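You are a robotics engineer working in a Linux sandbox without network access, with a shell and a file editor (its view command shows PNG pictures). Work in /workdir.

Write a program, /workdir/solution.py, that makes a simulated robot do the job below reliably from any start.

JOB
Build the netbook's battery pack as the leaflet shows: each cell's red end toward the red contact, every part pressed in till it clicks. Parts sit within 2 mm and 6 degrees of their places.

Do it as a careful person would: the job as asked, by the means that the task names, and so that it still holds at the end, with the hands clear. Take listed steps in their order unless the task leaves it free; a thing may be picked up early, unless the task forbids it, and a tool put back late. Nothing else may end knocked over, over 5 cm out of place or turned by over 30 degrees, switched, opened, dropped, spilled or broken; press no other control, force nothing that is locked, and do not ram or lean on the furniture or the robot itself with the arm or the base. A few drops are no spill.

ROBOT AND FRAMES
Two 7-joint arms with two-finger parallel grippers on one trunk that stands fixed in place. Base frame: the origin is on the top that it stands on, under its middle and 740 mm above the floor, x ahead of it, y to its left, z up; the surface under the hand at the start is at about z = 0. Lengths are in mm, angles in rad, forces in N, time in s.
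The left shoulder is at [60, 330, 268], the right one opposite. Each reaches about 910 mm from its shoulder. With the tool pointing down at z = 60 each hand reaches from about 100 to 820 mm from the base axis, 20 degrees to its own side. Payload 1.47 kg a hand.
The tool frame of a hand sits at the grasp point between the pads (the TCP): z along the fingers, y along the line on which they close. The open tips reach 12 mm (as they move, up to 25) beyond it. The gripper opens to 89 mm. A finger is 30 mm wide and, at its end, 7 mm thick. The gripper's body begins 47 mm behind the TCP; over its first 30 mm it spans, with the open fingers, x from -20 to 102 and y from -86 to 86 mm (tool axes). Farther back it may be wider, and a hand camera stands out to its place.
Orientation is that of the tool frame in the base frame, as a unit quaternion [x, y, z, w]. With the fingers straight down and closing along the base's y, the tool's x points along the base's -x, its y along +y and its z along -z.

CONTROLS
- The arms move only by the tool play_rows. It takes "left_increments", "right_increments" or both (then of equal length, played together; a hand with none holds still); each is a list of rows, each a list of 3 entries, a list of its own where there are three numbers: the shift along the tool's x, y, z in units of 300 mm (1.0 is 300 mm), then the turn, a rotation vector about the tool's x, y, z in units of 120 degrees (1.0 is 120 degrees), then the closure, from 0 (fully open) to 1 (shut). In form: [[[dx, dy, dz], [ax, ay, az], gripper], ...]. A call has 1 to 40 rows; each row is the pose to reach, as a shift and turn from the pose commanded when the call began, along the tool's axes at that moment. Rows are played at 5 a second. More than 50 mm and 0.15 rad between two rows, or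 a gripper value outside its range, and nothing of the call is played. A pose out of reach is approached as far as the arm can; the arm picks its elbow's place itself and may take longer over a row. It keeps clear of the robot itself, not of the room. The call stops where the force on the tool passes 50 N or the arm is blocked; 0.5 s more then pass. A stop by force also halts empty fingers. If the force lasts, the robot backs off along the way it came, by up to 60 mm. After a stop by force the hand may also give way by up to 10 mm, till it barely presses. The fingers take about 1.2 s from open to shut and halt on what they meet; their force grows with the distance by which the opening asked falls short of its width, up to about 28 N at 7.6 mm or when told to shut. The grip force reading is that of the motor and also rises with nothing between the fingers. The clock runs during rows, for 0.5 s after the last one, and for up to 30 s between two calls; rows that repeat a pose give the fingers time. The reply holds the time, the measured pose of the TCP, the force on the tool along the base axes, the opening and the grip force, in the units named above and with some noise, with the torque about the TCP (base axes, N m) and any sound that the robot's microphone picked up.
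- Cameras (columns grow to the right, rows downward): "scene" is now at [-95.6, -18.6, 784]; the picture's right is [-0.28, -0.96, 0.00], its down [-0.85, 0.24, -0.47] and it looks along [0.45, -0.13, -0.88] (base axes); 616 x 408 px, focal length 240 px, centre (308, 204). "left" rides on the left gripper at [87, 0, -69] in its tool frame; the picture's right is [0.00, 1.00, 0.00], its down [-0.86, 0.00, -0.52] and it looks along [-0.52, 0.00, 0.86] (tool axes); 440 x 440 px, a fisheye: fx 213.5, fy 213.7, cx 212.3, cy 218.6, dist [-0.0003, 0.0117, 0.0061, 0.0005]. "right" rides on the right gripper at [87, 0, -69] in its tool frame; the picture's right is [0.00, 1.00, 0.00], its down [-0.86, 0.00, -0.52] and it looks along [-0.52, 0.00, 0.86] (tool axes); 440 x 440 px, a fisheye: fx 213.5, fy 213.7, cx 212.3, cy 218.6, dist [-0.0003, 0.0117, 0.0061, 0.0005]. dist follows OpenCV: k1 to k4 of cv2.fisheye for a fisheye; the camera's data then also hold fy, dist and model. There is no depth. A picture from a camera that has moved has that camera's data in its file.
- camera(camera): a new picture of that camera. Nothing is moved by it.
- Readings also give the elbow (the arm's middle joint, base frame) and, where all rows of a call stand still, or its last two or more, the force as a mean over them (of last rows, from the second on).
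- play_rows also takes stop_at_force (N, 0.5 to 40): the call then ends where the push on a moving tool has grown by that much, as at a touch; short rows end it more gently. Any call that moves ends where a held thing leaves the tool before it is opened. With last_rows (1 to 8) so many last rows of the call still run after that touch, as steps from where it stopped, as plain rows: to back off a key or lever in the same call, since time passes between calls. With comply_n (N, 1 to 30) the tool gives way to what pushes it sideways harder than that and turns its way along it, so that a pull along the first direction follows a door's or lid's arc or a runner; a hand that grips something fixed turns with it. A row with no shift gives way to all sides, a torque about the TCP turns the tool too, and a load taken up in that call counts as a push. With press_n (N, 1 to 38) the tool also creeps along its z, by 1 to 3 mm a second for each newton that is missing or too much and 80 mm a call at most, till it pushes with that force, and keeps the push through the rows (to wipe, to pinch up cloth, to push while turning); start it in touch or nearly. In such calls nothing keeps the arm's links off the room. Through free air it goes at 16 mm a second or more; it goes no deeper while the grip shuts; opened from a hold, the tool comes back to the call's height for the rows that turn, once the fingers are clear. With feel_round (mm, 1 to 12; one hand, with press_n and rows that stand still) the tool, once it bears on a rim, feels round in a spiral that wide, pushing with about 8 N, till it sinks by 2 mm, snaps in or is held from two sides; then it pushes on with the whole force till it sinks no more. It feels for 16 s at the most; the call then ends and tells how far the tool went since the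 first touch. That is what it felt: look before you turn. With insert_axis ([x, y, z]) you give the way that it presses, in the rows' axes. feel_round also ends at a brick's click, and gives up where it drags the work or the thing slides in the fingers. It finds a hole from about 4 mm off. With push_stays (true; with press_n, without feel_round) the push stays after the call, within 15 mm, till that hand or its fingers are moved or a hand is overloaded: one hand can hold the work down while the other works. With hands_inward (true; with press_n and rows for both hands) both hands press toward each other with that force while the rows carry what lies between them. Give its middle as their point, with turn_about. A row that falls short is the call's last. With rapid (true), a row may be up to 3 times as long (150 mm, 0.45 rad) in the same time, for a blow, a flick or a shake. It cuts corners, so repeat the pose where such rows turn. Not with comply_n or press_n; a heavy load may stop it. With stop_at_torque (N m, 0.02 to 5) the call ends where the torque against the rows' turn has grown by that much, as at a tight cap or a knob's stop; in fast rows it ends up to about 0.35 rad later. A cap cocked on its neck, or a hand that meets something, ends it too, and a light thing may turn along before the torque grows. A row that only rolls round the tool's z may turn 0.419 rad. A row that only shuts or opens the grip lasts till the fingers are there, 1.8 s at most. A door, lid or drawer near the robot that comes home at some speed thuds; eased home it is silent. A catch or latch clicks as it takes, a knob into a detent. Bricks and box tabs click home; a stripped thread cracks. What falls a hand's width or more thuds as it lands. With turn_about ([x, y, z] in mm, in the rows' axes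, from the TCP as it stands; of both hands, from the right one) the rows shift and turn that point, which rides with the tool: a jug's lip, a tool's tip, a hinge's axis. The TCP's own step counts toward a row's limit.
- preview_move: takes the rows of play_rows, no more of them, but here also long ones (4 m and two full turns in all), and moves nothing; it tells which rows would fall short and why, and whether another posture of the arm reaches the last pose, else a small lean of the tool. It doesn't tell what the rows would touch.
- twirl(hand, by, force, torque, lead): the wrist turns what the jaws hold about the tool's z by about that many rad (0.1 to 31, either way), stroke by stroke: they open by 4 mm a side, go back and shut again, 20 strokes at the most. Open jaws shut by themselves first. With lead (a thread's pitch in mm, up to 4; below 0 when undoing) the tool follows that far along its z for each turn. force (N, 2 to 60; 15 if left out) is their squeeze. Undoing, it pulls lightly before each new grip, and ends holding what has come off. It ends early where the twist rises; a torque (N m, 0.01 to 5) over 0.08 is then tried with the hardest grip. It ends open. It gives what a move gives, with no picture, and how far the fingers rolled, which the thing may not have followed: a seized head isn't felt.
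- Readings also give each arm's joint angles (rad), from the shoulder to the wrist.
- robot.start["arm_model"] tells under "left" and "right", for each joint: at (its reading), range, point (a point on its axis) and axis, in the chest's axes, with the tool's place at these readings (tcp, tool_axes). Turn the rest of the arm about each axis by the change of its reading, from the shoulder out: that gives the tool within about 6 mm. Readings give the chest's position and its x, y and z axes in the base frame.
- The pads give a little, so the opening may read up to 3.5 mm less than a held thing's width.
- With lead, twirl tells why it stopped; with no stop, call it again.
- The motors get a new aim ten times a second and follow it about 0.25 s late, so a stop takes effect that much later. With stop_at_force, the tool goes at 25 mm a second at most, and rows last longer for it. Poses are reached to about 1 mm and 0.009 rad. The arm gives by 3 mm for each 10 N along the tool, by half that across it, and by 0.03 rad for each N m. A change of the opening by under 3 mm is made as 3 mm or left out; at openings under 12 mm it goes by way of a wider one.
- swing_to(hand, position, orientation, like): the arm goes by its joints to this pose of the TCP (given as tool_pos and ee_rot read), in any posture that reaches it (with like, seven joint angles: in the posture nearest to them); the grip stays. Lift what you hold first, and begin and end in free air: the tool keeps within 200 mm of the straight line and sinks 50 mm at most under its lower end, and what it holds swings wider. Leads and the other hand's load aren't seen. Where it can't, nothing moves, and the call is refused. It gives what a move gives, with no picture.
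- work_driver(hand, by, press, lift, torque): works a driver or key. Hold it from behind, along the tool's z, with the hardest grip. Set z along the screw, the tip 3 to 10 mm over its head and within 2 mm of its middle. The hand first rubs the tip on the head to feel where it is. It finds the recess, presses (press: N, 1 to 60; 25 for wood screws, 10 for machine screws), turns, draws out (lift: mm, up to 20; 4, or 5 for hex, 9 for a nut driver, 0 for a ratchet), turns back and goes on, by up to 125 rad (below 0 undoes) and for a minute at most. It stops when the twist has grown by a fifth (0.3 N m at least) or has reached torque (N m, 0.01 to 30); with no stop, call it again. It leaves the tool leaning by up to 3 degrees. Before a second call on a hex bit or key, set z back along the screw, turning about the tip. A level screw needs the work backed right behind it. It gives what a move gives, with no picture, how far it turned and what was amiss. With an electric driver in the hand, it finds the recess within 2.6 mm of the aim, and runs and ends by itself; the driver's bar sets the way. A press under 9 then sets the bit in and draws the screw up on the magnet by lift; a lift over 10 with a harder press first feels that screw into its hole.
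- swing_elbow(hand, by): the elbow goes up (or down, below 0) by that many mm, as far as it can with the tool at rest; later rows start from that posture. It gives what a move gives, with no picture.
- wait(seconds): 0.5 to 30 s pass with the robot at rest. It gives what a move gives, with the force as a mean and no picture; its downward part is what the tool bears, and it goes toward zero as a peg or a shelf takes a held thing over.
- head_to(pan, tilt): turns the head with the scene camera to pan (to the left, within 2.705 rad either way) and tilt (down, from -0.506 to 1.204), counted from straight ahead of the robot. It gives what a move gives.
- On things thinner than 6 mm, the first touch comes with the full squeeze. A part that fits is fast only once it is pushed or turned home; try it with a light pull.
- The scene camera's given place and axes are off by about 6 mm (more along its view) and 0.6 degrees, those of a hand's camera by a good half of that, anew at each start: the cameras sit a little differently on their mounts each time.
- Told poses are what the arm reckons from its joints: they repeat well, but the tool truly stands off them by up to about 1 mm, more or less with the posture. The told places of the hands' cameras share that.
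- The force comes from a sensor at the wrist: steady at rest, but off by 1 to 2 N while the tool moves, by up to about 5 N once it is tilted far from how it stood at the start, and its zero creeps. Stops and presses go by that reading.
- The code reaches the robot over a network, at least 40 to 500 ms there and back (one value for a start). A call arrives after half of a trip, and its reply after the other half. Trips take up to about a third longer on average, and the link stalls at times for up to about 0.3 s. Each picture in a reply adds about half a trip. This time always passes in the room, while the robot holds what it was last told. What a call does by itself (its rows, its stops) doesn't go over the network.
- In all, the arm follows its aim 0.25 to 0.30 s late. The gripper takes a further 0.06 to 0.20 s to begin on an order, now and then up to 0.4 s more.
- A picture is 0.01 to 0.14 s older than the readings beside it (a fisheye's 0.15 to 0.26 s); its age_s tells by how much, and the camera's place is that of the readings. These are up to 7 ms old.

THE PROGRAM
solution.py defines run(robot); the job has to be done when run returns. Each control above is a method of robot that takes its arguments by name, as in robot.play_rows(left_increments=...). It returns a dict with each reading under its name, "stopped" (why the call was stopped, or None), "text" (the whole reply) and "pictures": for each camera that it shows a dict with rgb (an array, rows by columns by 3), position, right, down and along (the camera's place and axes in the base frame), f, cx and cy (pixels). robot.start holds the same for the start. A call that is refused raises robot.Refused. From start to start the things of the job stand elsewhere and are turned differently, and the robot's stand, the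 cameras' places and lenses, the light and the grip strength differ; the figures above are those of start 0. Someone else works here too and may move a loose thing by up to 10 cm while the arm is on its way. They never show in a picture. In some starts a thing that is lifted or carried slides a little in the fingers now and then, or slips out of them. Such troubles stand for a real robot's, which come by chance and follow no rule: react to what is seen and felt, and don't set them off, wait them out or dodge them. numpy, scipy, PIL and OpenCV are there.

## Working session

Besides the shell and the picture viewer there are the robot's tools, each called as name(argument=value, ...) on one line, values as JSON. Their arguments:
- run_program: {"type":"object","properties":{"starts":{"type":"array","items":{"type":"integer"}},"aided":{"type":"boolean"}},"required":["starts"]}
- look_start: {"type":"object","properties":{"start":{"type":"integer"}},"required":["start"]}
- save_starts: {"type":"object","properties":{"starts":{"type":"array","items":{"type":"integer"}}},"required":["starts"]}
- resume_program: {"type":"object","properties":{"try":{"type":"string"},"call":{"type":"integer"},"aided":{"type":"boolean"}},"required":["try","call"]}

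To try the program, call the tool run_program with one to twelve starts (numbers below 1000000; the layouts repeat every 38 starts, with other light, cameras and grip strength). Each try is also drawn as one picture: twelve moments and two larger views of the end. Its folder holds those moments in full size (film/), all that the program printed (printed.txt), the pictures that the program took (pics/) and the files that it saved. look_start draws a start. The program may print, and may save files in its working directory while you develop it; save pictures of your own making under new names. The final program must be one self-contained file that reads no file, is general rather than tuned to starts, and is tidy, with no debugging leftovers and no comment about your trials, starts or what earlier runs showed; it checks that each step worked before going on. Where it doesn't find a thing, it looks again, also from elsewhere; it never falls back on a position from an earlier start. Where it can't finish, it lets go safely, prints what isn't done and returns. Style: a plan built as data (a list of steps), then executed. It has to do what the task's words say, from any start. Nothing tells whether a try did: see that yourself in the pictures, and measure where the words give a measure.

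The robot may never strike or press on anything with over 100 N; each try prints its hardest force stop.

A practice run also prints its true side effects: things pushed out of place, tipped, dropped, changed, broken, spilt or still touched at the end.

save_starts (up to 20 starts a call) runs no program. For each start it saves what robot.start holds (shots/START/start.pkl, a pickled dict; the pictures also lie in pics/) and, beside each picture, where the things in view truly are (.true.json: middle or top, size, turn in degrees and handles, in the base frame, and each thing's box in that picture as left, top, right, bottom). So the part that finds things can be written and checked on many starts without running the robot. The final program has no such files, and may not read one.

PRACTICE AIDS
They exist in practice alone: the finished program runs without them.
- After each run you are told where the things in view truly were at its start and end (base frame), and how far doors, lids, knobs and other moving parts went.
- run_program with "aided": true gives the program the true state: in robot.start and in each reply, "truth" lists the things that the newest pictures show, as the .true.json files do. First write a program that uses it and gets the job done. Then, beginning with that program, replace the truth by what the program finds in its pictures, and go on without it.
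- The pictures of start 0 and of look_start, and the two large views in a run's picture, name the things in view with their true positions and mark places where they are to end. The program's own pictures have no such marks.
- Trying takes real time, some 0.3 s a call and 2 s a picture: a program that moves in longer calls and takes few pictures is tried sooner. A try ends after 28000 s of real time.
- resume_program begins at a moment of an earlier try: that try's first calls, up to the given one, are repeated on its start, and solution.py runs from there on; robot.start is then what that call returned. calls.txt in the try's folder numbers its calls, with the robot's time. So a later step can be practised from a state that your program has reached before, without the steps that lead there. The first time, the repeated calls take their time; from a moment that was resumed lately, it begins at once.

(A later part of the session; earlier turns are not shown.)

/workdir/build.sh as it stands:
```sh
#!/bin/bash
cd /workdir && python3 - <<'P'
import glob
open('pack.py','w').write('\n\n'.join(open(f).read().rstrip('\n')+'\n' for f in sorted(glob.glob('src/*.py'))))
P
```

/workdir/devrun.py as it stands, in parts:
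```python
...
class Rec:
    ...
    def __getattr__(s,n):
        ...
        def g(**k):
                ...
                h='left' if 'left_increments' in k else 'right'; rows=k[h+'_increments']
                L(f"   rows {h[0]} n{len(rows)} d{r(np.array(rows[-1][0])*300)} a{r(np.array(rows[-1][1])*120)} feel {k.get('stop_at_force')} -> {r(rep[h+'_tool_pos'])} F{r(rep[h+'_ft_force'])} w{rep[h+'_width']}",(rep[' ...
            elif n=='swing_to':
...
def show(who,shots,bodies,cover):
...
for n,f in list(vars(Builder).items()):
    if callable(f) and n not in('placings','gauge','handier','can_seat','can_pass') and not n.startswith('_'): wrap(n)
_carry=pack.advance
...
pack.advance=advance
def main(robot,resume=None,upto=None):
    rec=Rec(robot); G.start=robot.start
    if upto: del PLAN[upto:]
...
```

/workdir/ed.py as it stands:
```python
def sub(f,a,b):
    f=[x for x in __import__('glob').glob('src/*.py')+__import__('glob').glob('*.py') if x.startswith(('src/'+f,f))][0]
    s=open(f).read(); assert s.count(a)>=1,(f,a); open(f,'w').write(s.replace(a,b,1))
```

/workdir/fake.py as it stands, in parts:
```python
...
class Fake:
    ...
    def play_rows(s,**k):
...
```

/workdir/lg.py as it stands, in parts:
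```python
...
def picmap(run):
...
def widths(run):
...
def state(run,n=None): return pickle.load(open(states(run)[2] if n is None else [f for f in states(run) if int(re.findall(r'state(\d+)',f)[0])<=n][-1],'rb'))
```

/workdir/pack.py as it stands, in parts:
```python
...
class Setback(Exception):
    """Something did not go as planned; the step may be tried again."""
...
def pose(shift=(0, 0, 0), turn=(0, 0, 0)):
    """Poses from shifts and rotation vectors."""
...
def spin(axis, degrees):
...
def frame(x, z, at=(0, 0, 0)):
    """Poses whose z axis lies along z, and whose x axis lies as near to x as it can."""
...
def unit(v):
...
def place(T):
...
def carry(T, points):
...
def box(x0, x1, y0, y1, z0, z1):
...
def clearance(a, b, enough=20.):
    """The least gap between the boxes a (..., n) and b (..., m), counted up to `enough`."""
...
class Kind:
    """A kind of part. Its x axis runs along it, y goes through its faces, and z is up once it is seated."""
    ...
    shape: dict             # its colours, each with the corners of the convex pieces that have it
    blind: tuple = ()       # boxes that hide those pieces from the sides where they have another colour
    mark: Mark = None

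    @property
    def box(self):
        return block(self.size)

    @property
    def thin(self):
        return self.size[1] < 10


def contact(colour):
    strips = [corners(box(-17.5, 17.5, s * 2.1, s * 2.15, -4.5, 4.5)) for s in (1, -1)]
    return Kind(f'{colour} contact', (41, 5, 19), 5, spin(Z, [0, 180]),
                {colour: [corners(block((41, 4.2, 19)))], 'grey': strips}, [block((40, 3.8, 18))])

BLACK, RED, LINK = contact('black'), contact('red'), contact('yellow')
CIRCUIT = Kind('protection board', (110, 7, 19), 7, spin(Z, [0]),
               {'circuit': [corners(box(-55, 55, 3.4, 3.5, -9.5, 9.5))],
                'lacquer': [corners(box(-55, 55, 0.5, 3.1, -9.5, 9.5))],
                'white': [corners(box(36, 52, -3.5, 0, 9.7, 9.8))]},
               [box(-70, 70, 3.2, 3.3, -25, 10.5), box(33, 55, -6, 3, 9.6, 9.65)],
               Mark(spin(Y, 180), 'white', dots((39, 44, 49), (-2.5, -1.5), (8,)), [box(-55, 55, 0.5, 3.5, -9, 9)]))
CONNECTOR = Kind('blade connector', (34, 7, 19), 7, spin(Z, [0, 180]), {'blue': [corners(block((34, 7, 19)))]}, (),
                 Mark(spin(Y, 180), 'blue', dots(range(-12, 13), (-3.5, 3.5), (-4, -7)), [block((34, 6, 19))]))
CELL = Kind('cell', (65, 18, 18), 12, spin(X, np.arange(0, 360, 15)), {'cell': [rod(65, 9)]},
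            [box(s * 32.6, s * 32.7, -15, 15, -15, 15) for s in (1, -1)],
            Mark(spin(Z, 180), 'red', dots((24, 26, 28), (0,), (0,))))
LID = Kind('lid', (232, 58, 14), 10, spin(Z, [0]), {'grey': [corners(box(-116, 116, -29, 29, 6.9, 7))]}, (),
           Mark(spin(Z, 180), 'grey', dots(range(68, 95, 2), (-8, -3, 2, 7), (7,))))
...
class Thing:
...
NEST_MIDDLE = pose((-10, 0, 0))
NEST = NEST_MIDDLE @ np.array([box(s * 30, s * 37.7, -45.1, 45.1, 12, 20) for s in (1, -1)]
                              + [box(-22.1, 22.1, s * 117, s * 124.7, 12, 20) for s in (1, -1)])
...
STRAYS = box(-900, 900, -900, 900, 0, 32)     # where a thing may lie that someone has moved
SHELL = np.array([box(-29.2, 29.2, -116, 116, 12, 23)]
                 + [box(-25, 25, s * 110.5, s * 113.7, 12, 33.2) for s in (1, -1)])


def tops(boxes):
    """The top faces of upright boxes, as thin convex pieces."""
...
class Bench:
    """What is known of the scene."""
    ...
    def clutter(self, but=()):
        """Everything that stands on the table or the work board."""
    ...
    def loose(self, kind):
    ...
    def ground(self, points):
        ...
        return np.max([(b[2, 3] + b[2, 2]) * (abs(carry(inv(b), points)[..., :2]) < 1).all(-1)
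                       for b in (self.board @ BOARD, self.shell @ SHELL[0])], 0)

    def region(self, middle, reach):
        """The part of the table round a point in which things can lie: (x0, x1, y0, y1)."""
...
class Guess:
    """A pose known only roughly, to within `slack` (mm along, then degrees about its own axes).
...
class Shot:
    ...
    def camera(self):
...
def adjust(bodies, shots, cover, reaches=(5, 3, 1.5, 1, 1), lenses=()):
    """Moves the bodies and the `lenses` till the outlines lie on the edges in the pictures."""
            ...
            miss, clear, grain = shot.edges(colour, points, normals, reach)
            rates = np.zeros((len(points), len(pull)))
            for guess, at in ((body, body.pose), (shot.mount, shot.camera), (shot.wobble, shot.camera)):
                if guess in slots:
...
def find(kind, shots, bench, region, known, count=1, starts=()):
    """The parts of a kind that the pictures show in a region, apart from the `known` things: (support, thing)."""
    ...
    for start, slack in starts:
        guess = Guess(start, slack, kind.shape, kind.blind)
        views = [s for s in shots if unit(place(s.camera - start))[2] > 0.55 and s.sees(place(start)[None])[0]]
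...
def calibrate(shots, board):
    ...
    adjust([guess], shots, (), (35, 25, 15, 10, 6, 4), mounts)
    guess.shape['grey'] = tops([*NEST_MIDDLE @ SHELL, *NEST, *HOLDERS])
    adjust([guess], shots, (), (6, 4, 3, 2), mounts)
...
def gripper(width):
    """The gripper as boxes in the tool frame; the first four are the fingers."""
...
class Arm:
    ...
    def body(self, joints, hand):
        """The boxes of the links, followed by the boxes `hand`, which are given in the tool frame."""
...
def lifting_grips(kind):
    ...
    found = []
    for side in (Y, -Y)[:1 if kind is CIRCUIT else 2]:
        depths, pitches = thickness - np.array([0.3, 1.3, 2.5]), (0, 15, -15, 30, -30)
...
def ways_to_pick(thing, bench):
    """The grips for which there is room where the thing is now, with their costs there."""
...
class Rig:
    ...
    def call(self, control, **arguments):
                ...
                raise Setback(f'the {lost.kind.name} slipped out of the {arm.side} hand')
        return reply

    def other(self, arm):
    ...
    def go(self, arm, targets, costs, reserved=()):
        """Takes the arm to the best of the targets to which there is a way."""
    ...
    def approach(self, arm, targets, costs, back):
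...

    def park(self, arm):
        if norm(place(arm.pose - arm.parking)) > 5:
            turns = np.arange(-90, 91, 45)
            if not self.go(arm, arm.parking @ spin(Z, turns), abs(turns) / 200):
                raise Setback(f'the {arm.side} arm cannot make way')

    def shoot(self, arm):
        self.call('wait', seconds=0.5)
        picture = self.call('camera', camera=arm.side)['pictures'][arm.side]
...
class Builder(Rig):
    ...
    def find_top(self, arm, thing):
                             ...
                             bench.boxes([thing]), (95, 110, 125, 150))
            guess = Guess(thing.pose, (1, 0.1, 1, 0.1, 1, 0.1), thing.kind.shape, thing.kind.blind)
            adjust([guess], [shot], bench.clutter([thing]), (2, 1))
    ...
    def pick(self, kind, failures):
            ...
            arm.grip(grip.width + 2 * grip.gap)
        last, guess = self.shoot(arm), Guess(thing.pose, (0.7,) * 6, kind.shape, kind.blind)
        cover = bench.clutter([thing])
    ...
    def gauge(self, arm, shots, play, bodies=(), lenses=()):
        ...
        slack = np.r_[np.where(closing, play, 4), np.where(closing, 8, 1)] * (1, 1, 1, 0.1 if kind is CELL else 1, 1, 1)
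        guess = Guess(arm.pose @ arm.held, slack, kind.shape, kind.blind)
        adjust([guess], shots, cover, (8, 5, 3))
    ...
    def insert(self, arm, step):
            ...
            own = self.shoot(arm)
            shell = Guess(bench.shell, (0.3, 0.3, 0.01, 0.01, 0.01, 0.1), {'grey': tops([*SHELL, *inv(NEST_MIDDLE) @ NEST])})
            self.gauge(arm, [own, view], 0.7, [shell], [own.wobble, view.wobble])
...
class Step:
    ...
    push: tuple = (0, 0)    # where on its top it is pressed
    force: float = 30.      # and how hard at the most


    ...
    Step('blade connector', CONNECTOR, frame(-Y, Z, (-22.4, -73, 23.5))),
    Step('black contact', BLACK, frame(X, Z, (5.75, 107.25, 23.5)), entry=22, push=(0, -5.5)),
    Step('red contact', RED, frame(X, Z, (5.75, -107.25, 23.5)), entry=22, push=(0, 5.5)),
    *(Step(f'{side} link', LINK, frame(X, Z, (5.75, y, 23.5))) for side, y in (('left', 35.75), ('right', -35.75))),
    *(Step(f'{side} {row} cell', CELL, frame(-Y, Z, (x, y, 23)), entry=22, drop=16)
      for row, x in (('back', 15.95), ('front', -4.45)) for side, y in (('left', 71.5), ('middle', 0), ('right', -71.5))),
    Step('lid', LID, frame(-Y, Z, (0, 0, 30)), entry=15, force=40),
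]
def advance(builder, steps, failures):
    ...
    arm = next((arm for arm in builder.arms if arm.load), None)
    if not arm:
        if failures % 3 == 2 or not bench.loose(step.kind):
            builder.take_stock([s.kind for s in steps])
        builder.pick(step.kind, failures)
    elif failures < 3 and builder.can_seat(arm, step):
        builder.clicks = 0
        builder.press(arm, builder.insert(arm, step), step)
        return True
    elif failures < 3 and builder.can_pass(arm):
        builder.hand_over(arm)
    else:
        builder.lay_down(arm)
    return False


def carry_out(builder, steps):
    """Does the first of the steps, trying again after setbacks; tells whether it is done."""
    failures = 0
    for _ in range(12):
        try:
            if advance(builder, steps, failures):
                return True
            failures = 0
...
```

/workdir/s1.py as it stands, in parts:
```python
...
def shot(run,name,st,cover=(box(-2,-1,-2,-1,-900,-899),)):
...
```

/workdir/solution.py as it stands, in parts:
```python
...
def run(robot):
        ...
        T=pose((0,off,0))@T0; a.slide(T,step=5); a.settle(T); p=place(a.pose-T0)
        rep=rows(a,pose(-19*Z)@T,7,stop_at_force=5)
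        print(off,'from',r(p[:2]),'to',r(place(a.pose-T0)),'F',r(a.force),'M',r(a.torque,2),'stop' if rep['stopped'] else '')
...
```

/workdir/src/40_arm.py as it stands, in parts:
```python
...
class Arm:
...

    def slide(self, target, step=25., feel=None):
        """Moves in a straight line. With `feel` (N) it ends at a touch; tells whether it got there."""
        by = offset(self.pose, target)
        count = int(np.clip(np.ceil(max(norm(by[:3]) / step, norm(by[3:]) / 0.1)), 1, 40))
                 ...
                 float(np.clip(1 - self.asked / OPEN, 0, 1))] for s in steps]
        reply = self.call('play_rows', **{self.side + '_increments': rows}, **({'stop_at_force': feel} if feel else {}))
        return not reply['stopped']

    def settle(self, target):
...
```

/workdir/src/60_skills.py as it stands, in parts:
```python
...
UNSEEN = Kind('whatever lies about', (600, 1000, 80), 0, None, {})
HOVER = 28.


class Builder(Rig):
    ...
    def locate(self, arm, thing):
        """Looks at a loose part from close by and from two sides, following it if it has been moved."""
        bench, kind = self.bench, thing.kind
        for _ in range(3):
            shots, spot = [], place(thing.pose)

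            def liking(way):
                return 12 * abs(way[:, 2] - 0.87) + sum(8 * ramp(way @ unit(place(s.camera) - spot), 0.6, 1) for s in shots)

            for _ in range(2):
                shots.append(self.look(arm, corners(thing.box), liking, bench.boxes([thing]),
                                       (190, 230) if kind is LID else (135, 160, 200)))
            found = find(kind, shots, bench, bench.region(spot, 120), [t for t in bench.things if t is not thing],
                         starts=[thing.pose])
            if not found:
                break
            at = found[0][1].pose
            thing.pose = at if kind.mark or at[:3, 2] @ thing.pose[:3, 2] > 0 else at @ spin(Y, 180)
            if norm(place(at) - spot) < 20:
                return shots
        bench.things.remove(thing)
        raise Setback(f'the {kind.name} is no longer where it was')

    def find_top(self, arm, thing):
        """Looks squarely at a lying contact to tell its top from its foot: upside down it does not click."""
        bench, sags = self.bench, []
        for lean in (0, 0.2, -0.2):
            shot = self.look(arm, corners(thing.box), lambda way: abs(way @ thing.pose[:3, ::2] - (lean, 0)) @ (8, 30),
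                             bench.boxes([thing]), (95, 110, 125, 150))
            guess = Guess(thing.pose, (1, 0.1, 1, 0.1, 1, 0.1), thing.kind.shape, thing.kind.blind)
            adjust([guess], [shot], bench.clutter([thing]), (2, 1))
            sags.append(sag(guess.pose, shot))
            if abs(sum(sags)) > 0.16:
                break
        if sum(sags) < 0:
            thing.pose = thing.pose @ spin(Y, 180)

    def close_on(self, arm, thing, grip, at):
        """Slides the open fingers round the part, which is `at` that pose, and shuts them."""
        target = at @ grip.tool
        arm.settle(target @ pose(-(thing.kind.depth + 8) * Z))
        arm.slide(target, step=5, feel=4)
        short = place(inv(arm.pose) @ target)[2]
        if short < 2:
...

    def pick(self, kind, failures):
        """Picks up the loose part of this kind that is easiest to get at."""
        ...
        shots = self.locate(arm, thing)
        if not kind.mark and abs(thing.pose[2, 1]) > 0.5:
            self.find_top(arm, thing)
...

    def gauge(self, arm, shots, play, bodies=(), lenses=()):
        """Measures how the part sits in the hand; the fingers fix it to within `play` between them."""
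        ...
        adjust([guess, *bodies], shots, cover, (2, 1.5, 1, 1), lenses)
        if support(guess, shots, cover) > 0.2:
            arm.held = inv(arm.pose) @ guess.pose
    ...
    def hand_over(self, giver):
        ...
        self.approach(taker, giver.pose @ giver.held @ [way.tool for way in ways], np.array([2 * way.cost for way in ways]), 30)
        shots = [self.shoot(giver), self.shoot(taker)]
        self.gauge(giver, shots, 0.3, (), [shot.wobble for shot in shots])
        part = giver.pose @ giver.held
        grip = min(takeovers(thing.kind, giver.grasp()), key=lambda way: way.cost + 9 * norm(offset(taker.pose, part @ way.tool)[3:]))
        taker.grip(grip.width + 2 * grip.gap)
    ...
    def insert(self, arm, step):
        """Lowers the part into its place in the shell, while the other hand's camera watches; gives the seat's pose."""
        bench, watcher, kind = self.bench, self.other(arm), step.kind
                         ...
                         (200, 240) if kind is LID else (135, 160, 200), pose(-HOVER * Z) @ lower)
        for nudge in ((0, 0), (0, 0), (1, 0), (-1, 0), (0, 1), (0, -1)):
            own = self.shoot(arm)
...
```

```bash
cd /workdir
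cat > e1.py <<'E'
from ed import sub
sub('20',"""SHELL = np.array([box(-29.2, 29.2, -116, 116, 12, 23)]
                 + [box(-25, 25, s * 110.5, s * 113.7, 12, 33.2) for s in (1, -1)])
""","""TRAY = np.array([box(-29.2, 29.2, -116, 116, 12, 23)]       # the shell from outside, in its own frame
                + [box(-25, 25, s * 110.5, s * 113.7, 12, 33.2) for s in (1, -1)])
SHELL = np.array([box(x0, x1, -116, 116, 12, top) for x0, x1, top in  # its floor and walls
                  ((-29.2, 29.2, 14), (-29.2, -14.2, 23), (4.6, 6.9, 23), (25.8, 29.2, 23))] + [*TRAY[1:]])
""")
sub('20',"self.shell @ SHELL[0])]","self.shell @ TRAY[0])]")
sub('30',"tops([*NEST_MIDDLE @ SHELL,","tops([*NEST_MIDDLE @ TRAY,")
sub('60',"tops([*SHELL, *inv","tops([*TRAY, *inv")
sub('20',"""    @property
    def thin(self):
        return self.size[1] < 10
""","""    @property
    def thin(self):
        return self.size[1] < 10

    def guess(self, at, slack):
        return Guess(at, slack, self.shape, self.blind, small=True)
""")
sub('30',"""    blind: tuple = ()

    def __post""","""    blind: tuple = ()
    small: bool = False     # too small for its size in a picture to tell how far away it is

    def __post""")
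sub('30',"""            rates = np.zeros((len(points), len(pull)))
""","""            rates, ray = np.zeros((len(points), len(pull))), unit(place(body.pose - shot.camera))
            normals -= body.small * np.outer(normals @ ray, ray)
""")
sub('30',"guess = Guess(start, slack, kind.shape, kind.blind)","guess = kind.guess(start, slack)")
sub('60',"Guess(thing.pose, (1, 0.1, 1, 0.1, 1, 0.1), thing.kind.shape, thing.kind.blind)","thing.kind.guess(thing.pose, (1, 0.1, 1, 0.1, 1, 0.1))")
sub('60',"Guess(thing.pose, (0.7,) * 6, kind.shape, kind.blind)","kind.guess(thing.pose, (0.7,) * 6)")
sub('60',"Guess(arm.pose @ arm.held, slack, kind.shape, kind.blind)","kind.guess(arm.pose @ arm.held, slack)")
E
python3 e1.py && ./build.sh && cat > g2.py <<'E'
"offline gauge test on recorded runs"
from lg import *
import sys,pack
KINDS={k.name:k for k in (LID,CELL,CONNECTOR,LINK,RED,BLACK,CIRCUIT)}
def cases(runs):
  for run in runs:
    pm=picmap(run); W=widths(run); mode=None; first=False
    for l in open(run+'/log.txt'):
        m=re.match(r'#(\d+) \d+s (hand_over|insert) (left|right)',l)
        if m: mode,side,first=m[2],m[3],True
        m=re.match(r'#(\d+) \d+s +gauge sup (\[.*?\]) moved (\[.*?\]) err(\[.*?\])',l)
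        if m and first:
            first=False; n=int(m[1]); st=state(run,n); oth='left' if side=='right' else 'right'
            n2=n+sum('REFUSED' in x and int(x[1:].split()[0])<n for x in open(run+'/log.txt'))*0
            S=[shot(run,pm[max(c for c in pm if c<=n2 and pm[c].endswith(sd))],st) for sd in (side,oth)]
            hands=[s.told@gripper(W(n,sd)) for s,sd in zip(S,(side,oth))]
            S[0].cover=[*hands[0][:-1],*hands[1]]; S[1].cover=[*hands[1][:-1],*hands[0]]
            name,held,_,_=st['hold'][side=='right']; prior=S[0].told@held
            true=carry(prior,np.array(eval(m[3]))[:3])-eval(m[4])
            B=Bench(); B.board,B.shell,B.leaflet=st['board'],st['shell'],st['leaflet']; B.things=[Thing(KINDS[a],p,s) for a,p,s in st['things']]
            yield dict(run=run[-7:],n=n,mode=mode,kind=KINDS[name],held=held,S=S,true=true,B=B,old=np.array(eval(m[4])))
def gauge(c,free=4,small=True):
    S=c['S']; kind=c['kind']; play=.3 if c['mode']=='hand_over' else .7; cover=c['B'].clutter()
    for s in S: s.wobble=Guess(np.eye(4),(0.4,0.4,0.4,0.1,0.1,0.1))
    closing=abs(c['held'][1,:3])>.7
    slack=np.r_[np.where(closing,play,free),np.where(closing,8,1)]*(1,1,1,0.1 if kind is CELL else 1,1,1)
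    g=kind.guess(S[0].told@c['held'],slack); g.small=small
    bodies=[Guess(c['B'].shell,(0.3,0.3,0.01,0.01,0.01,0.1),{'grey':tops([*TRAY,*inv(NEST_MIDDLE)@NEST])})] if c['mode']=='insert' else []
    adjust([g],S,cover,(8,5,3)); adjust([g,*bodies],S,cover,(2,1.5,1,1),[s.wobble for s in S])
    return g,(place(g.pose)-c['true'])@g.pose[:3,:3]
if __name__=='__main__':
    C=[c for c in cases(sys.argv[1:]) if not (c['run'].endswith('t4') and c['n']>160)]
    for label,sel in (('hand_over',lambda c:c['mode']=='hand_over'),('insert thin',lambda c:c['mode']=='insert' and c['kind'].thin),('cell',lambda c:c['kind'] is CELL)):
        cs=[c for c in C if sel(c)]
        for kw in (dict(small=False),dict(),dict(free=1.5),dict(free=.7)):
            for bl in ((CELL.blind,(),[box(s*32.6,s*32.7,-9.5,9.5,-9.5,9.5) for s in (1,-1)]) if label=='cell' else (CELL.blind,)):
                keep,CELL.blind=CELL.blind,bl
                E=np.array([gauge(c,**kw)[1] for c in cs]); CELL.blind=keep
                print(label,len(cs),kw,len(bl) and bl[0][1,1],'mean',E.mean(0),'rms',np.sqrt((E**2).mean(0)),'max',abs(E).max(0))
E
export OMP_NUM_THREADS=1 OPENBLAS_NUM_THREADS=1; time python3 g2.py runs/023_start{2,3,4,40}
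```

```text
hand_over 25 {'small': False} 15.0 mean [-0.31 -0.99  0.63] rms [1.23 1.44 1.73] max [4.32 3.78 3.16]
hand_over 25 {} 15.0 mean [-0.3  -0.92  0.55] rms [1.21 1.4  1.68] max [4.01 2.91 3.55]
hand_over 25 {'free': 1.5} 15.0 mean [-0.08 -0.71  0.51] rms [0.6  1.11 1.4 ] max [1.31 1.98 2.64]
hand_over 25 {'free': 0.7} 15.0 mean [ 0.01 -0.42  0.47] rms [0.49 0.79 1.08] max [1.2  1.38 2.56]
insert thin 18 {'small': False} 15.0 mean [-0.26 -0.25  0.34] rms [0.83 0.56 0.88] max [2.28 1.06 2.55]
insert thin 18 {} 15.0 mean [-0.27 -0.29  0.4 ] rms [0.83 0.58 0.92] max [2.31 1.04 2.56]
insert thin 18 {'free': 1.5} 15.0 mean [-0.23 -0.29  0.33] rms [0.76 0.58 0.79] max [2.15 1.04 1.81]
insert thin 18 {'free': 0.7} 15.0 mean [-0.14 -0.31  0.17] rms [0.66 0.6  0.86] max [1.73 1.08 1.65]
cell 13 {'small': False} 15.0 mean [ 0.02 -0.35  0.38] rms [1.14 0.61 0.87] max [2.04 1.26 2.18]
cell 13 {'small': False} 0 mean [ 0.3  -0.37  0.33] rms [1.84 0.67 0.87] max [6.05 1.18 1.66]
cell 13 {'small': False} 9.5 mean [-0.04 -0.38  0.22] rms [1.09 0.7  0.72] max [1.91 1.39 1.28]
cell 13 {} 15.0 mean [-0.55 -0.3   0.56] rms [1.31 0.58 0.9 ] max [2.71 1.26 1.96]
cell 13 {} 0 mean [ 0.08 -0.33  0.83] rms [1.8  0.63 1.11] max [5.56 1.17 2.33]
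cell 13 {} 9.5 mean [-0.91 -0.34  0.58] rms [1.58 0.66 0.91] max [3.95 1.32 2.13]
cell 13 {'free': 1.5} 15.0 mean [-0.13 -0.32  0.29] rms [0.89 0.58 0.67] max [1.91 1.26 1.38]
cell 13 {'free': 1.5} 0 mean [-0.14 -0.35  0.62] rms [0.77 0.63 0.91] max [2.07 1.19 1.89]
cell 13 {'free': 1.5} 9.5 mean [-0.21 -0.36  0.24] rms [0.88 0.67 0.68] max [1.56 1.33 1.28]
cell 13 {'free': 0.7} 15.0 mean [-0.03 -0.31 -0.04] rms [0.88 0.62 0.66] max [2.26 1.3  1.2 ]
cell 13 {'free': 0.7} 0 mean [-0.04 -0.34  0.2 ] rms [0.59 0.64 0.69] max [1.41 1.18 1.09]
cell 13 {'free': 0.7} 9.5 mean [-0.05 -0.34 -0.07] rms [0.83 0.7  0.6 ] max [2.02 1.4  1.11]
real	1m6.267s
user	1m5.124s
sys	0m0.852s
```

```bash
cd /workdir && cat > g3.py <<'E'
from g2 import *
C=[c for c in cases(sys.argv[1:]) if not (c['run'].endswith('t4') and c['n']>160) and c['mode']=='hand_over']
ims=[]
for c in C:
    S=c['S']; kind=c['kind']; T=S[0].told@c['held']; T[:3,3]=c['true']; out=[]
    for s in S:
        g=kind.guess(T,(3,3,3,.1,.1,.1)); adjust([g],[s],c['B'].clutter(),(3,2,1.5,1,1)); out.append((place(g.pose-T)@s.camera[:3,:3])[:2])
        out.append(carry(inv(T),place(s.camera)).round())
    print(c['run'],c['n'],kind.name[:6],'giver',out[0],out[1],'taker',out[2],out[3],'y in cam',(T[:3,1]@S[1].camera[:3,:3])[:2].round(1))
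    if c['n'] in (251,302,320,127): ims+=[overlay(s,[kind.guess(T,())],(),centre=place(T),r=45,size=400) for s in S]
cv2.imwrite('/tmp/a.png',np.vstack([np.hstack(ims[:4]),np.hstack(ims[4:8])])[...,::-1])
E
export OMP_NUM_THREADS=1 OPENBLAS_NUM_THREADS=1; python3 g3.py runs/023_start{2,3,40}
```

```text
_start2 73 protec giver [-0.65 -0.43] [123.  96.   3.] taker [ 1.8  -0.53] [ 91.  -3. 122.] y in cam [-1. -0.]
_start2 153 blade  giver [-0.    0.34] [  3.  86. -88.] taker [ 0.24 -0.01] [-84.   2. 131.] y in cam [ 1. -0.]
_start2 249 black  giver [-0.36  0.56] [ -2. 133.  38.] taker [-0.59  0.37] [-87.   2. 124.] y in cam [1. 0.]
_start2 302 red co giver [0.39 0.79] [  2.  97. -78.] taker [ 2.27 -1.46] [ 89.  -3. 124.] y in cam [-1. -0.]
_start2 360 yellow giver [0.17 0.62] [  1.  96. -93.] taker [ 1.95 -0.6 ] [ 89.  -3. 124.] y in cam [-1. -0.]
_start2 472 yellow giver [1.23 0.18] [   3.   39. -108.] taker [0.62 1.65] [-84.   2. 134.] y in cam [ 1. -0.]
_start3 72 protec giver [-0.4   0.75] [125.  96.   1.] taker [ 2.79 -0.43] [ 91.   0. 128.] y in cam [-1.  0.]
_start3 127 blade  giver [1.04 1.04] [ 1. 94. 84.] taker [0.53 1.57] [-85.   2. 129.] y in cam [ 1. -0.]
_start3 204 black  giver [0.06 0.09] [ -0.  94. -92.] taker [-1.52  0.59] [-90.  -1. 130.] y in cam [ 1. -0.]
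_start3 268 red co giver [0.17 0.52] [-0. 97. 91.] taker [2.32 1.26] [ 91.  -1. 129.] y in cam [-1. -0.]
_start3 320 yellow giver [0.62 1.16] [  2.  95. -88.] taker [-0.7   1.86] [-91.  -1. 130.] y in cam [ 1. -0.]
_start3 386 yellow giver [0.38 1.1 ] [  1.  96. -97.] taker [-0.56  1.47] [-91.  -0. 129.] y in cam [ 1. -0.]
_start3 403 yellow giver [0.55 0.51] [  1.  99. -94.] taker [-0.96  1.3 ] [-90.  -3. 132.] y in cam [ 1. -0.]
_start3 465 yellow giver [0.04 1.01] [-1. 95. 91.] taker [2.22 1.48] [ 90.   1. 128.] y in cam [-1.  0.]
start40 73 protec giver [ 0.98 -0.96] [124.  93.   1.] taker [ 0.53 -0.79] [ 85.  -1. 124.] y in cam [-1. -0.]
start40 130 blade  giver [-0.01  0.79] [  1.  91. -75.] taker [-0.95 -1.17] [ 89.  -2. 129.] y in cam [-1. -0.]
start40 198 black  giver [ 0.76 -0.42] [ -3. 132.  42.] taker [ 0.22 -1.12] [ 85.  -0. 127.] y in cam [-1. -0.]
start40 251 red co giver [0.19 1.13] [  2.  93. -75.] taker [0.31 0.4 ] [ 83.   0. 127.] y in cam [-1. -0.]
start40 266 red co giver [0.18 1.17] [  1.  96. -72.] taker [0.74 0.41] [ 84.  -1. 129.] y in cam [-1. -0.]
start40 281 red co giver [-0.08  1.27] [  1.  97. -70.] taker [0.66 0.29] [ 83.  -2. 128.] y in cam [-1.  0.]
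start40 313 red co giver [0.45 0.11] [-3. 93. 98.] taker [-1.08  0.2 ] [ 84.   1. 126.] y in cam [-1. -0.]
start40 370 yellow giver [-0.02  0.99] [  2.  94. -93.] taker [0.37 0.11] [ 83.  -0. 127.] y in cam [-1.  0.]
start40 479 yellow giver [ 0.1  -0.53] [ -3. 133.  41.] taker [ 0.73 -1.69] [ 85.  -0. 127.] y in cam [-1. -0.]
```

View /tmp/a.png

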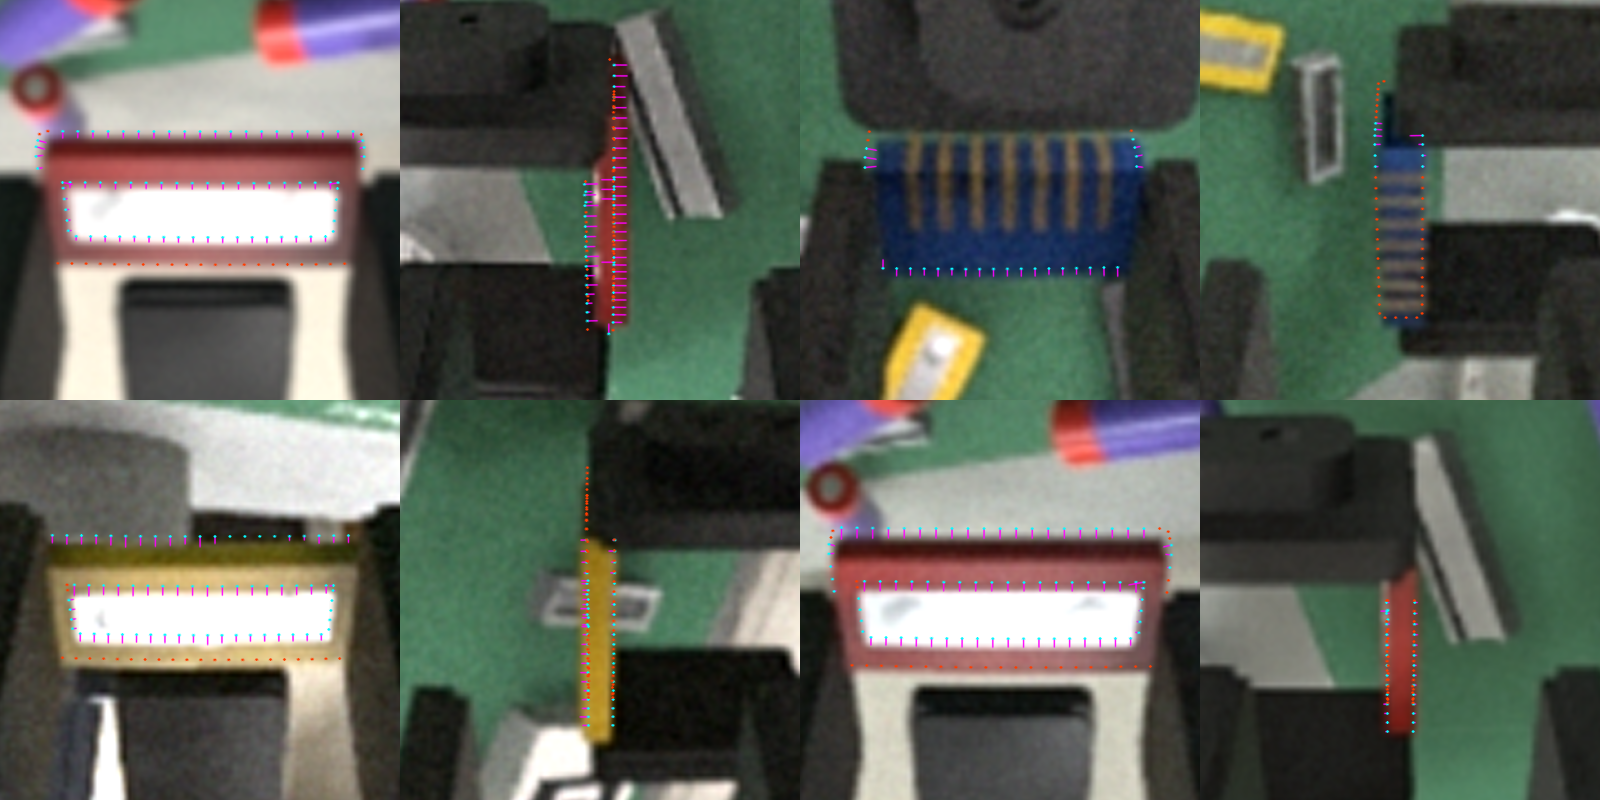

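```bash
cd /workdir && cat > e2.py <<'E'
from ed import sub
sub('20',"self.shape, self.blind, small=True)","self.shape, self.blind)")
sub('30',"""    small: bool = False     # too small for its size in a picture to tell how far away it is
""","")
sub('30',"""            rates, ray = np.zeros((len(points), len(pull))), unit(place(body.pose - shot.camera))
            normals -= body.small * np.outer(normals @ ray, ray)
""","""            rates = np.zeros((len(points), len(pull)))
""")
E
python3 e2.py && ./build.sh && cat > g4.py <<'E'
"offline locate test on recorded runs: run call kind"
from lg import *
import sys,pack,time
KINDS={k.name:k for k in (LID,CELL,CONNECTOR,LINK,RED,BLACK,CIRCUIT)}
def case(run,n):
    pm=picmap(run); st=state(run,n); W=widths(run)
    l=next(l for l in open(run+'/log.txt') if l.startswith(f'#{n} ') and ' find ' in l)
    m=re.match(r'#\d+ \d+s +find (.*?) [\d.]+ (\[.*?\]) .*err(\[.*?\]) true (.*)',l); kind=KINDS[m[1]]; true=np.array(eval(m[2]))-eval(m[3])
    cs=[c for c in pm if c<=n][-2:]; S=[shot(run,pm[c],st) for c in cs]
    for s,c in zip(S,cs): s.cover=s.told@gripper(W(c,pm[c].split('_')[1]))[:-1]
    B=Bench(); B.board,B.shell,B.leaflet=st['board'],st['shell'],st['leaflet']; B.things=[Thing(KINDS[a],p,s) for a,p,s in st['things']]
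    th=min(B.loose(kind),key=lambda t:norm(place(t.pose)-true))
    return S,B,th,true,m[4]
if __name__=='__main__':
    ims=[]
    for a in sys.argv[1:]:
        run,n=a.split(':'); S,B,th,true,txt=case('runs/'+run,int(n)); t0=time.time()
        f=find(th.kind,S,B,B.region(place(th.pose),120),[t for t in B.things if t is not th],starts=[th.pose])
        if not f: print(a,'none'); continue
        sc,t=f[0]; th.pose=t.pose; ways=ways_to_pick(th,B); w=min(ways,key=lambda w:w.cost,default=None)
        print(a,f'{sc:.2f} err',place(t.pose)-true,'x',t.pose[:3,0],'z',t.pose[:3,2],txt[:22],f'{time.time()-t0:.1f}s',len(ways),w and (w.width,w.gap,round(w.cost,1),place(w.tool),(t.pose@w.tool)[:3,2]))
        ims+=[overlay(s,[th.kind.guess(t.pose,())],B.clutter([th]),centre=place(t.pose),r=70,size=400) for s in S]
    ims+=[0*ims[0]]*(-len(ims)%4)
    cv2.imwrite('/tmp/a.png',np.vstack([np.hstack(ims[i:i+4]) for i in range(0,len(ims),4)])[...,::-1])
E
grep -E " find (yellow|blade)" runs/023_start2/log.txt | awk -F'[# ]' '$2>370' | cut -c1-190 | head -8; export OMP_NUM_THREADS=1 OPENBLAS_NUM_THREADS=1; python3 g4.py 023_start2:382 023_start4:153
```

```text
#375 631s   find yellow contact 0.47 [345.7, -114.7, 21.5] x[0.01, 1.0, -0.02] z[0.93, -0.01, -0.36] err[-0.3, 0.3, 0.5] true yaw180.0 tilt117 3s
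#382 643s   find yellow contact 0.50 [346.4, -115.6, 20.9] x[0.01, 1.0, 0.02] z[0.93, 0.0, -0.36] err[0.4, -0.6, -0.1] true yaw180.0 tilt117 2s
#413 690s   find yellow contact 0.55 [416.8, 247.4, 14.6] x[-0.93, 0.37, 0.0] z[0.37, 0.93, 0.0] err[-0.2, -0.6, -0.4] true yaw-108.0 tilt90 10s
#413 690s   find yellow contact 0.41 [347.1, -117.1, 25.5] x[0.0, 1.0, 0.0] z[1.0, -0.0, 0.0] err[1.1, -2.1, 4.5] true yaw180.0 tilt117 10s
#419 718s   find yellow contact 0.59 [347.1, -115.6, 25.1] x[0.01, 1.0, 0.0] z[1.0, -0.01, 0.0] err[1.1, -0.6, 4.1] true yaw180.0 tilt117 2s
#441 752s   find yellow contact 0.47 [345.4, -115.5, 21.1] x[-0.0, 1.0, -0.01] z[0.82, -0.01, -0.57] err[-0.6, -0.5, 0.1] true yaw180.0 tilt117 2s
#452 771s   find yellow contact 0.69 [416.2, 247.8, 15.0] x[-0.93, 0.36, 0.0] z[0.36, 0.93, 0.0] err[-0.8, -0.2, -0.0] true yaw-108.0 tilt90 3s
#510 858s   find yellow contact 0.48 [345.3, -115.2, 21.8] x[-0.0, 1.0, 0.01] z[0.89, 0.01, -0.45] err[-0.7, -0.2, 0.8] true yaw-180.0 tilt117 2s
023_start2:382 0.65 err [ 0.92 -0.12 -0.86] x [0.   1.   0.02] z [ 0.89  0.01 -0.45] yaw180.0 tilt117 2s 4.5s 30 (np.float64(41.0), 1.5, np.float64(5.4), array([ 0.  , 22.98, -9.  ]), array([-0.45,  0.01, -0.89]))
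023_start4:153 0.32 err [ 1.33 -2.5  -0.75] x [0.02 1.   0.08] z [ 0.81 -0.06  0.59] yaw-90.0 tilt57 1s 5.7s 79 (np.float64(34.0), 5, np.float64(4.9), array([ 0.  , 23.82,  9.  ]), array([ 0.59,  0.05, -0.81]))
```

View /tmp/a.png

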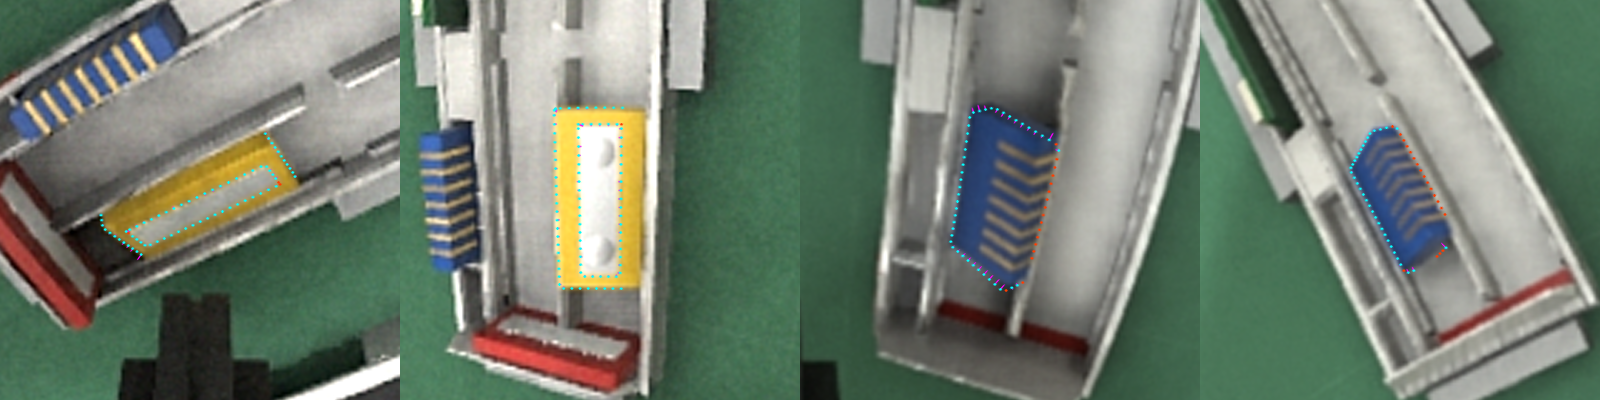

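```bash
cd /workdir && cat > e3.py <<'E'
from ed import sub
import re
# ---- arm
sub('40','''    def slide(self, target, step=25., feel=None):
        """Moves in a straight line. With `feel` (N) it ends at a touch; tells whether it got there."""
''','''    def slide(self, target, step=25., **manner):
        """Moves in a straight line; `manner` holds further arguments for play_rows."""
''')
sub('40','''        reply = self.call('play_rows', **{self.side + '_increments': rows}, **({'stop_at_force': feel} if feel else {}))
        return not reply['stopped']
''','''        self.call('play_rows', **{self.side + '_increments': rows}, **manner)
''')
for f in ('src/40_arm.py','src/60_skills.py'):
    s=open(f).read(); open(f,'w').write(s.replace('feel=','stop_at_force='))
# ---- rig
sub('50','''    def park(self, arm):
        if norm(place(arm.pose - arm.parking)) > 5:
            turns = np.arange(-90, 91, 45)
            if not self.go(arm, arm.parking @ spin(Z, turns), abs(turns) / 200):
                raise Setback(f'the {arm.side} arm cannot make way')
''','''    def park(self, arm):
        """Takes the arm out of the way, after the other one if that hems it in."""
        def parked(one, turns=np.arange(-90, 91, 45)):
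            return norm(place(one.pose - one.parking)) < 5 or self.go(one, one.parking @ spin(Z, turns), abs(turns) / 200)

        if not (parked(arm) or parked(self.other(arm)) and parked(arm)):
            raise Setback(f'the {arm.side} arm cannot make way')
''')
# ---- things
sub('20','''def contact(colour):''','''def contact(colour, depth):''')
sub('20',"(41, 5, 19), 5, spin","(41, 5, 19), depth, spin")
sub('20',"contact('black'), contact('red'), contact('yellow')","contact('black', 5.5), contact('red', 5.5), contact('yellow', 7)")
sub('20',"Kind('protection board', (110, 7, 19), 7,","Kind('protection board', (110, 7, 19), 8,")
sub('45',"for side in (Y, -Y)[:1 if kind is CIRCUIT else 2]:","for side in (Y, -Y):")
# ---- skills
s=open('src/60_skills.py').read()
a=s.index('    def pick(self'); b=s.index('        if not kind.mark and abs(thing.pose[2, 1])')
s=s[:a]+'''    def sits(self, thing, step):
        """Whether a loose part is in the step's place, the right way round, and only has to be pressed."""
        ways = inv(self.bench.shell @ step.seat) @ thing.pose @ thing.kind.turns
        return (thing.kind is step.kind and (abs(place(ways[0])) < (4, 3.5, 5)).all()
                and np.einsum('nii->n', ways[:, :3, :3]).max() > 2.93)

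    def choose(self, steps):
        """The loose part to deal with next: one that is in the shell, or else the one that is easiest to get at."""
        bench, kind = self.bench, steps[0].kind

        def rank(thing):
            return (not self.sits(thing, steps[0]), any(self.sits(thing, step) for step in steps),
                    clearance(thing.box[None], bench.shell @ TRAY) > 1,
                    min([way.cost for way in ways_to_pick(thing, bench)], default=np.inf))

        if not bench.loose(kind):
            raise Setback(f'no {kind.name} is to be seen')
        return min(bench.loose(kind), key=rank)

    def pick(self, arm, thing, shots):
        """Picks up a loose part, which these pictures show."""
        bench, kind = self.bench, thing.kind
'''+s[b:]
s=s.replace('''        bench, kind = self.bench, thing.kind
        for _ in range(3):
            shots, spot''','''        bench, kind = self.bench, thing.kind
        self.park(self.other(arm))
        for _ in range(3):
            shots, spot''')
a=s.index('    def gauge(self'); b=s.index('        if support(guess, shots, cover) > 0.2:')
s=s[:a]+'''    def gauge(self, arm, shots, play, bodies=()):
        """Measures how the part sits in the hand; the fingers fix it to within `play` between them."""
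        kind, cover = arm.load.kind, self.bench.clutter()
        closing = abs(arm.held[1, :3]) > 0.7
        for free in (4, 0.8):       # unless it has clearly slid, it is very nearly where it was taken
            slack = np.r_[np.where(closing, play, free), np.where(closing, 8, 1)] * (1, 1, 1, 0.1 if kind is CELL else 1, 1, 1)
            guess = kind.guess(arm.pose @ arm.held, slack)
            adjust([guess], shots, cover, (8, 5, 3))
            adjust([guess, *bodies], shots, cover, (2, 1.5, 1, 1), [shot.wobble for shot in shots])
            if norm(place(guess.pose - guess.prior)) > 3.5:
                break
'''+s[b:]
s=s.replace('''        shots = [self.shoot(giver), self.shoot(taker)]
        self.gauge(giver, shots, 0.3, (), [shot.wobble for shot in shots])
''','''        shots = [self.shoot(giver), self.shoot(taker)]
        shots[1].wobble.slack = (1.2, 1.2, 1.2, 0.2, 0.2, 0.2)      # the arms agree less well in such postures
        self.gauge(giver, shots, 0.3)
''')
a=s.index('        for nudge in (')
s=s[:a]+'''        for _ in range(3):
            shell = Guess(bench.shell, (0.3, 0.3, 0.01, 0.01, 0.01, 0.1), {'grey': tops([*TRAY, *inv(NEST_MIDDLE) @ NEST])})
            self.gauge(arm, [self.shoot(arm), view], 0.7, [shell])
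            seat = shell.pose @ step.seat
            targets, lifts = self.placings(arm, seat)
            best = (inv(arm.pose) @ targets)[:, 0, 0].argmax()
            target, lift = targets[best], lifts[best]
            deep = target[2, 3] + max(lift, 1) + 2
            arm.settle(pose((HOVER - 6) * Z) @ target)
            arm.settle(pose(step.entry * Z) @ target)
            arm.slide(pose((lift - 0.5) * Z) @ target, step=3, stop_at_force=7)
            if arm.pose[2, 3] > deep:
                arm.slide(arm.pose, press_n=5, feel_round=3.5)
            if arm.pose[2, 3] < deep:
                thing = arm.release(3)
                thing.pose = seat
                bench.things.append(thing)
                return thing
            arm.slide(pose((HOVER + place(target - arm.pose)[2]) * Z) @ arm.pose, step=8)
            view = self.shoot(watcher)
        raise Setback(f'the {kind.name} does not go into its place')

    def push(self, arm, target):
        """Pushes down on the target, harder and harder till there is a click; gives how far beyond it the tool got."""
        arm.settle(pose(7 * Z) @ target)
        free, strain = arm.force, np.zeros(3)
        arm.slide(pose(-1.5 * Z) @ target, step=3, stop_at_force=3)
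        for _ in range(30):
            left, load = place(target - arm.pose), arm.force - free
            if self.clicks or left[2] > 3 or load[2] > (FIRM if left[2] > -3.5 else FIRM / 3):
                break
            further = np.r_[left[:2] + load[:2] / 6, -1.5]
            strain += further
            arm.slide(pose(place(arm.pose - target) + further) @ target)
        arm.slide(pose(35 * Z - strain) @ arm.pose, step=12)
        return left[2]

    def press(self, arm, thing, step, again=False):
        """Presses a part home with the shut finger tips. One that is pressed `again` may have clicked before."""
        kind, seat = thing.kind, thing.pose
        targets = frame(np.outer((1, -1), seat[:3, 0]), -Z, carry(seat, np.array([*step.push, kind.size[2] / 2])) + tip(0) * Z)
        if again:
            self.approach(arm, targets, np.zeros(2), 30)
        target = targets[(inv(arm.pose) @ targets)[:, 0, 0].argmax()]
        arm.slide(pose((place(target - arm.pose)[2] + 12) * Z) @ arm.pose, step=5)
        if self.clicks:
            arm.withdraw(25)
        else:
            arm.grip(0)
            home = self.push(arm, target) > -1.5
            if not (self.clicks or home and again and kind.mark):
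                if home and not kind.mark:
                    thing.pose = seat @ spin(Y, 180)      # a contact that is home without a click is upside down
                raise Setback(f'the {kind.name} did not click')
        thing.seated = True
'''
s=s.replace("HOVER = 28.\n","HOVER = 28.     # how far above its seat a part is measured\nFIRM = 40.      # the hardest push on a part, in N\n")
s=s.replace('''watches; gives the seat's pose."""''','''watches, and lets go of it."""''')
open('src/60_skills.py','w').write(s)
# ---- plan
sub('70',"    force: float = 30.      # and how hard at the most\n","")
sub('70',", entry=15, force=40)",", entry=15)")
sub('70',"('left', 71.5), ('middle', 0), ('right', -71.5)","('left', 70.7), ('middle', -0.8), ('right', -72.3)")
sub('70',"entry=22, push=(0, -5.5)","entry=22, drop=8, push=(0, -5.5)")
sub('70',"entry=22, push=(0, 5.5)","entry=22, drop=8, push=(0, 5.5)")
sub('70','''    if not arm:
        if failures % 3 == 2 or not bench.loose(step.kind):
            builder.take_stock([s.kind for s in steps])
        builder.pick(step.kind, failures)
    elif failures < 3 and builder.can_seat(arm, step):
        builder.clicks = 0
        builder.press(arm, builder.insert(arm, step), step)
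        return True
''','''    builder.clicks = 0
    if not arm:
        if failures % 3 == 2 or not bench.loose(step.kind):
            builder.take_stock([s.kind for s in steps])
        thing = builder.choose(steps)
        arm = builder.handier(thing)[failures // 3 % 2]
        shots = builder.locate(arm, thing)
        if builder.sits(thing, step):
            thing.pose = bench.shell @ step.seat
            builder.press(arm, thing, step, again=True)
            return True
        if not any(builder.sits(thing, later) for later in steps):
            builder.pick(arm, thing, shots)
    elif failures < 3 and builder.can_seat(arm, step):
        builder.press(arm, builder.insert(arm, step), step)
        return True
''')
sub('70',"range(12)","range(20)")
# ---- harness
sub('devrun',"('placings','gauge','handier','can_seat','can_pass')","('placings','gauge','handier','can_seat','can_pass','sits','choose')")
sub('devrun',"feel {k.get('stop_at_force')} ->","feel {k.get('stop_at_force') or k.get('feel_round') and 'ROUND'} ->")
sub('devrun',"""            return rep
        return g""","""            if n=='swing_to' and G.chaos and G.b and not rep['stopped']:
                arm=G.b.arms[k['hand']=='right']
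                if arm.load and G.drops<G.most and G.rng.random()<G.chaos.get(arm.load.kind.name,G.chaos['*']) and rep[arm.side+'_tool_pos'][2]<200:
                    G.drops+=1; d=G.rng.normal(size=3)*(6,10,0); arm.read(rep); d=(d@arm.pose[:3,:3]/300).tolist(); L('CHAOS drop',arm.load.kind.name)
                    play=s.__getattr__('play_rows'); key=arm.side+'_increments'
                    play(**{key:[[d,[0,0,0],1.]]}); play(**{key:[[[0,0,0],[0,0,0],max(0,1-(arm.width+14)/89)]]*3}); rep=play(**{key:[[[0,0,0],[0,0,0],1.]]})
            return rep
        return g""")
sub('devrun',"step=''","step=''; chaos=None; drops=0; most=0")
sub('devrun',"def main(robot,resume=None,upto=None):\n","def main(robot,resume=None,upto=None,chaos=None,most=6):\n    G.chaos,G.most,G.rng=chaos,most,np.random.default_rng(int(robot.start['pictures']['scene']['rgb'].sum()))\n")
E
python3 e3.py && ./build.sh && python3 -c "import pack" && grep -n "rests\b" -A12 src/30_vision.py | head -5; grep -n "again\|def press" src/60_skills.py | head
```

```text
210:def rests(kind, spot, turn, eye, bench):
211-    """The ways in which a part may rest that was seen at this spot: lying, leaning or standing."""
212-    lying = spin(Z, turn) @ (spin(X, 90) if kind.thin else np.eye(4))
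213-    ground, height = bench.ground(spot), min(kind.size)
214-    ways = [(lying, ground + height / 2, (5, 0.3, 5, 0.7, 10, 0.7) if kind.thin else (5, 5, 0.3, 0.7, 0.7, 10))]
304:    def press(self, arm, thing, step, again=False):
305:        """Presses a part home with the shut finger tips. One that is pressed `again` may have clicked before."""
308:        if again:
317:            if not (self.clicks or home and again and kind.mark):
```

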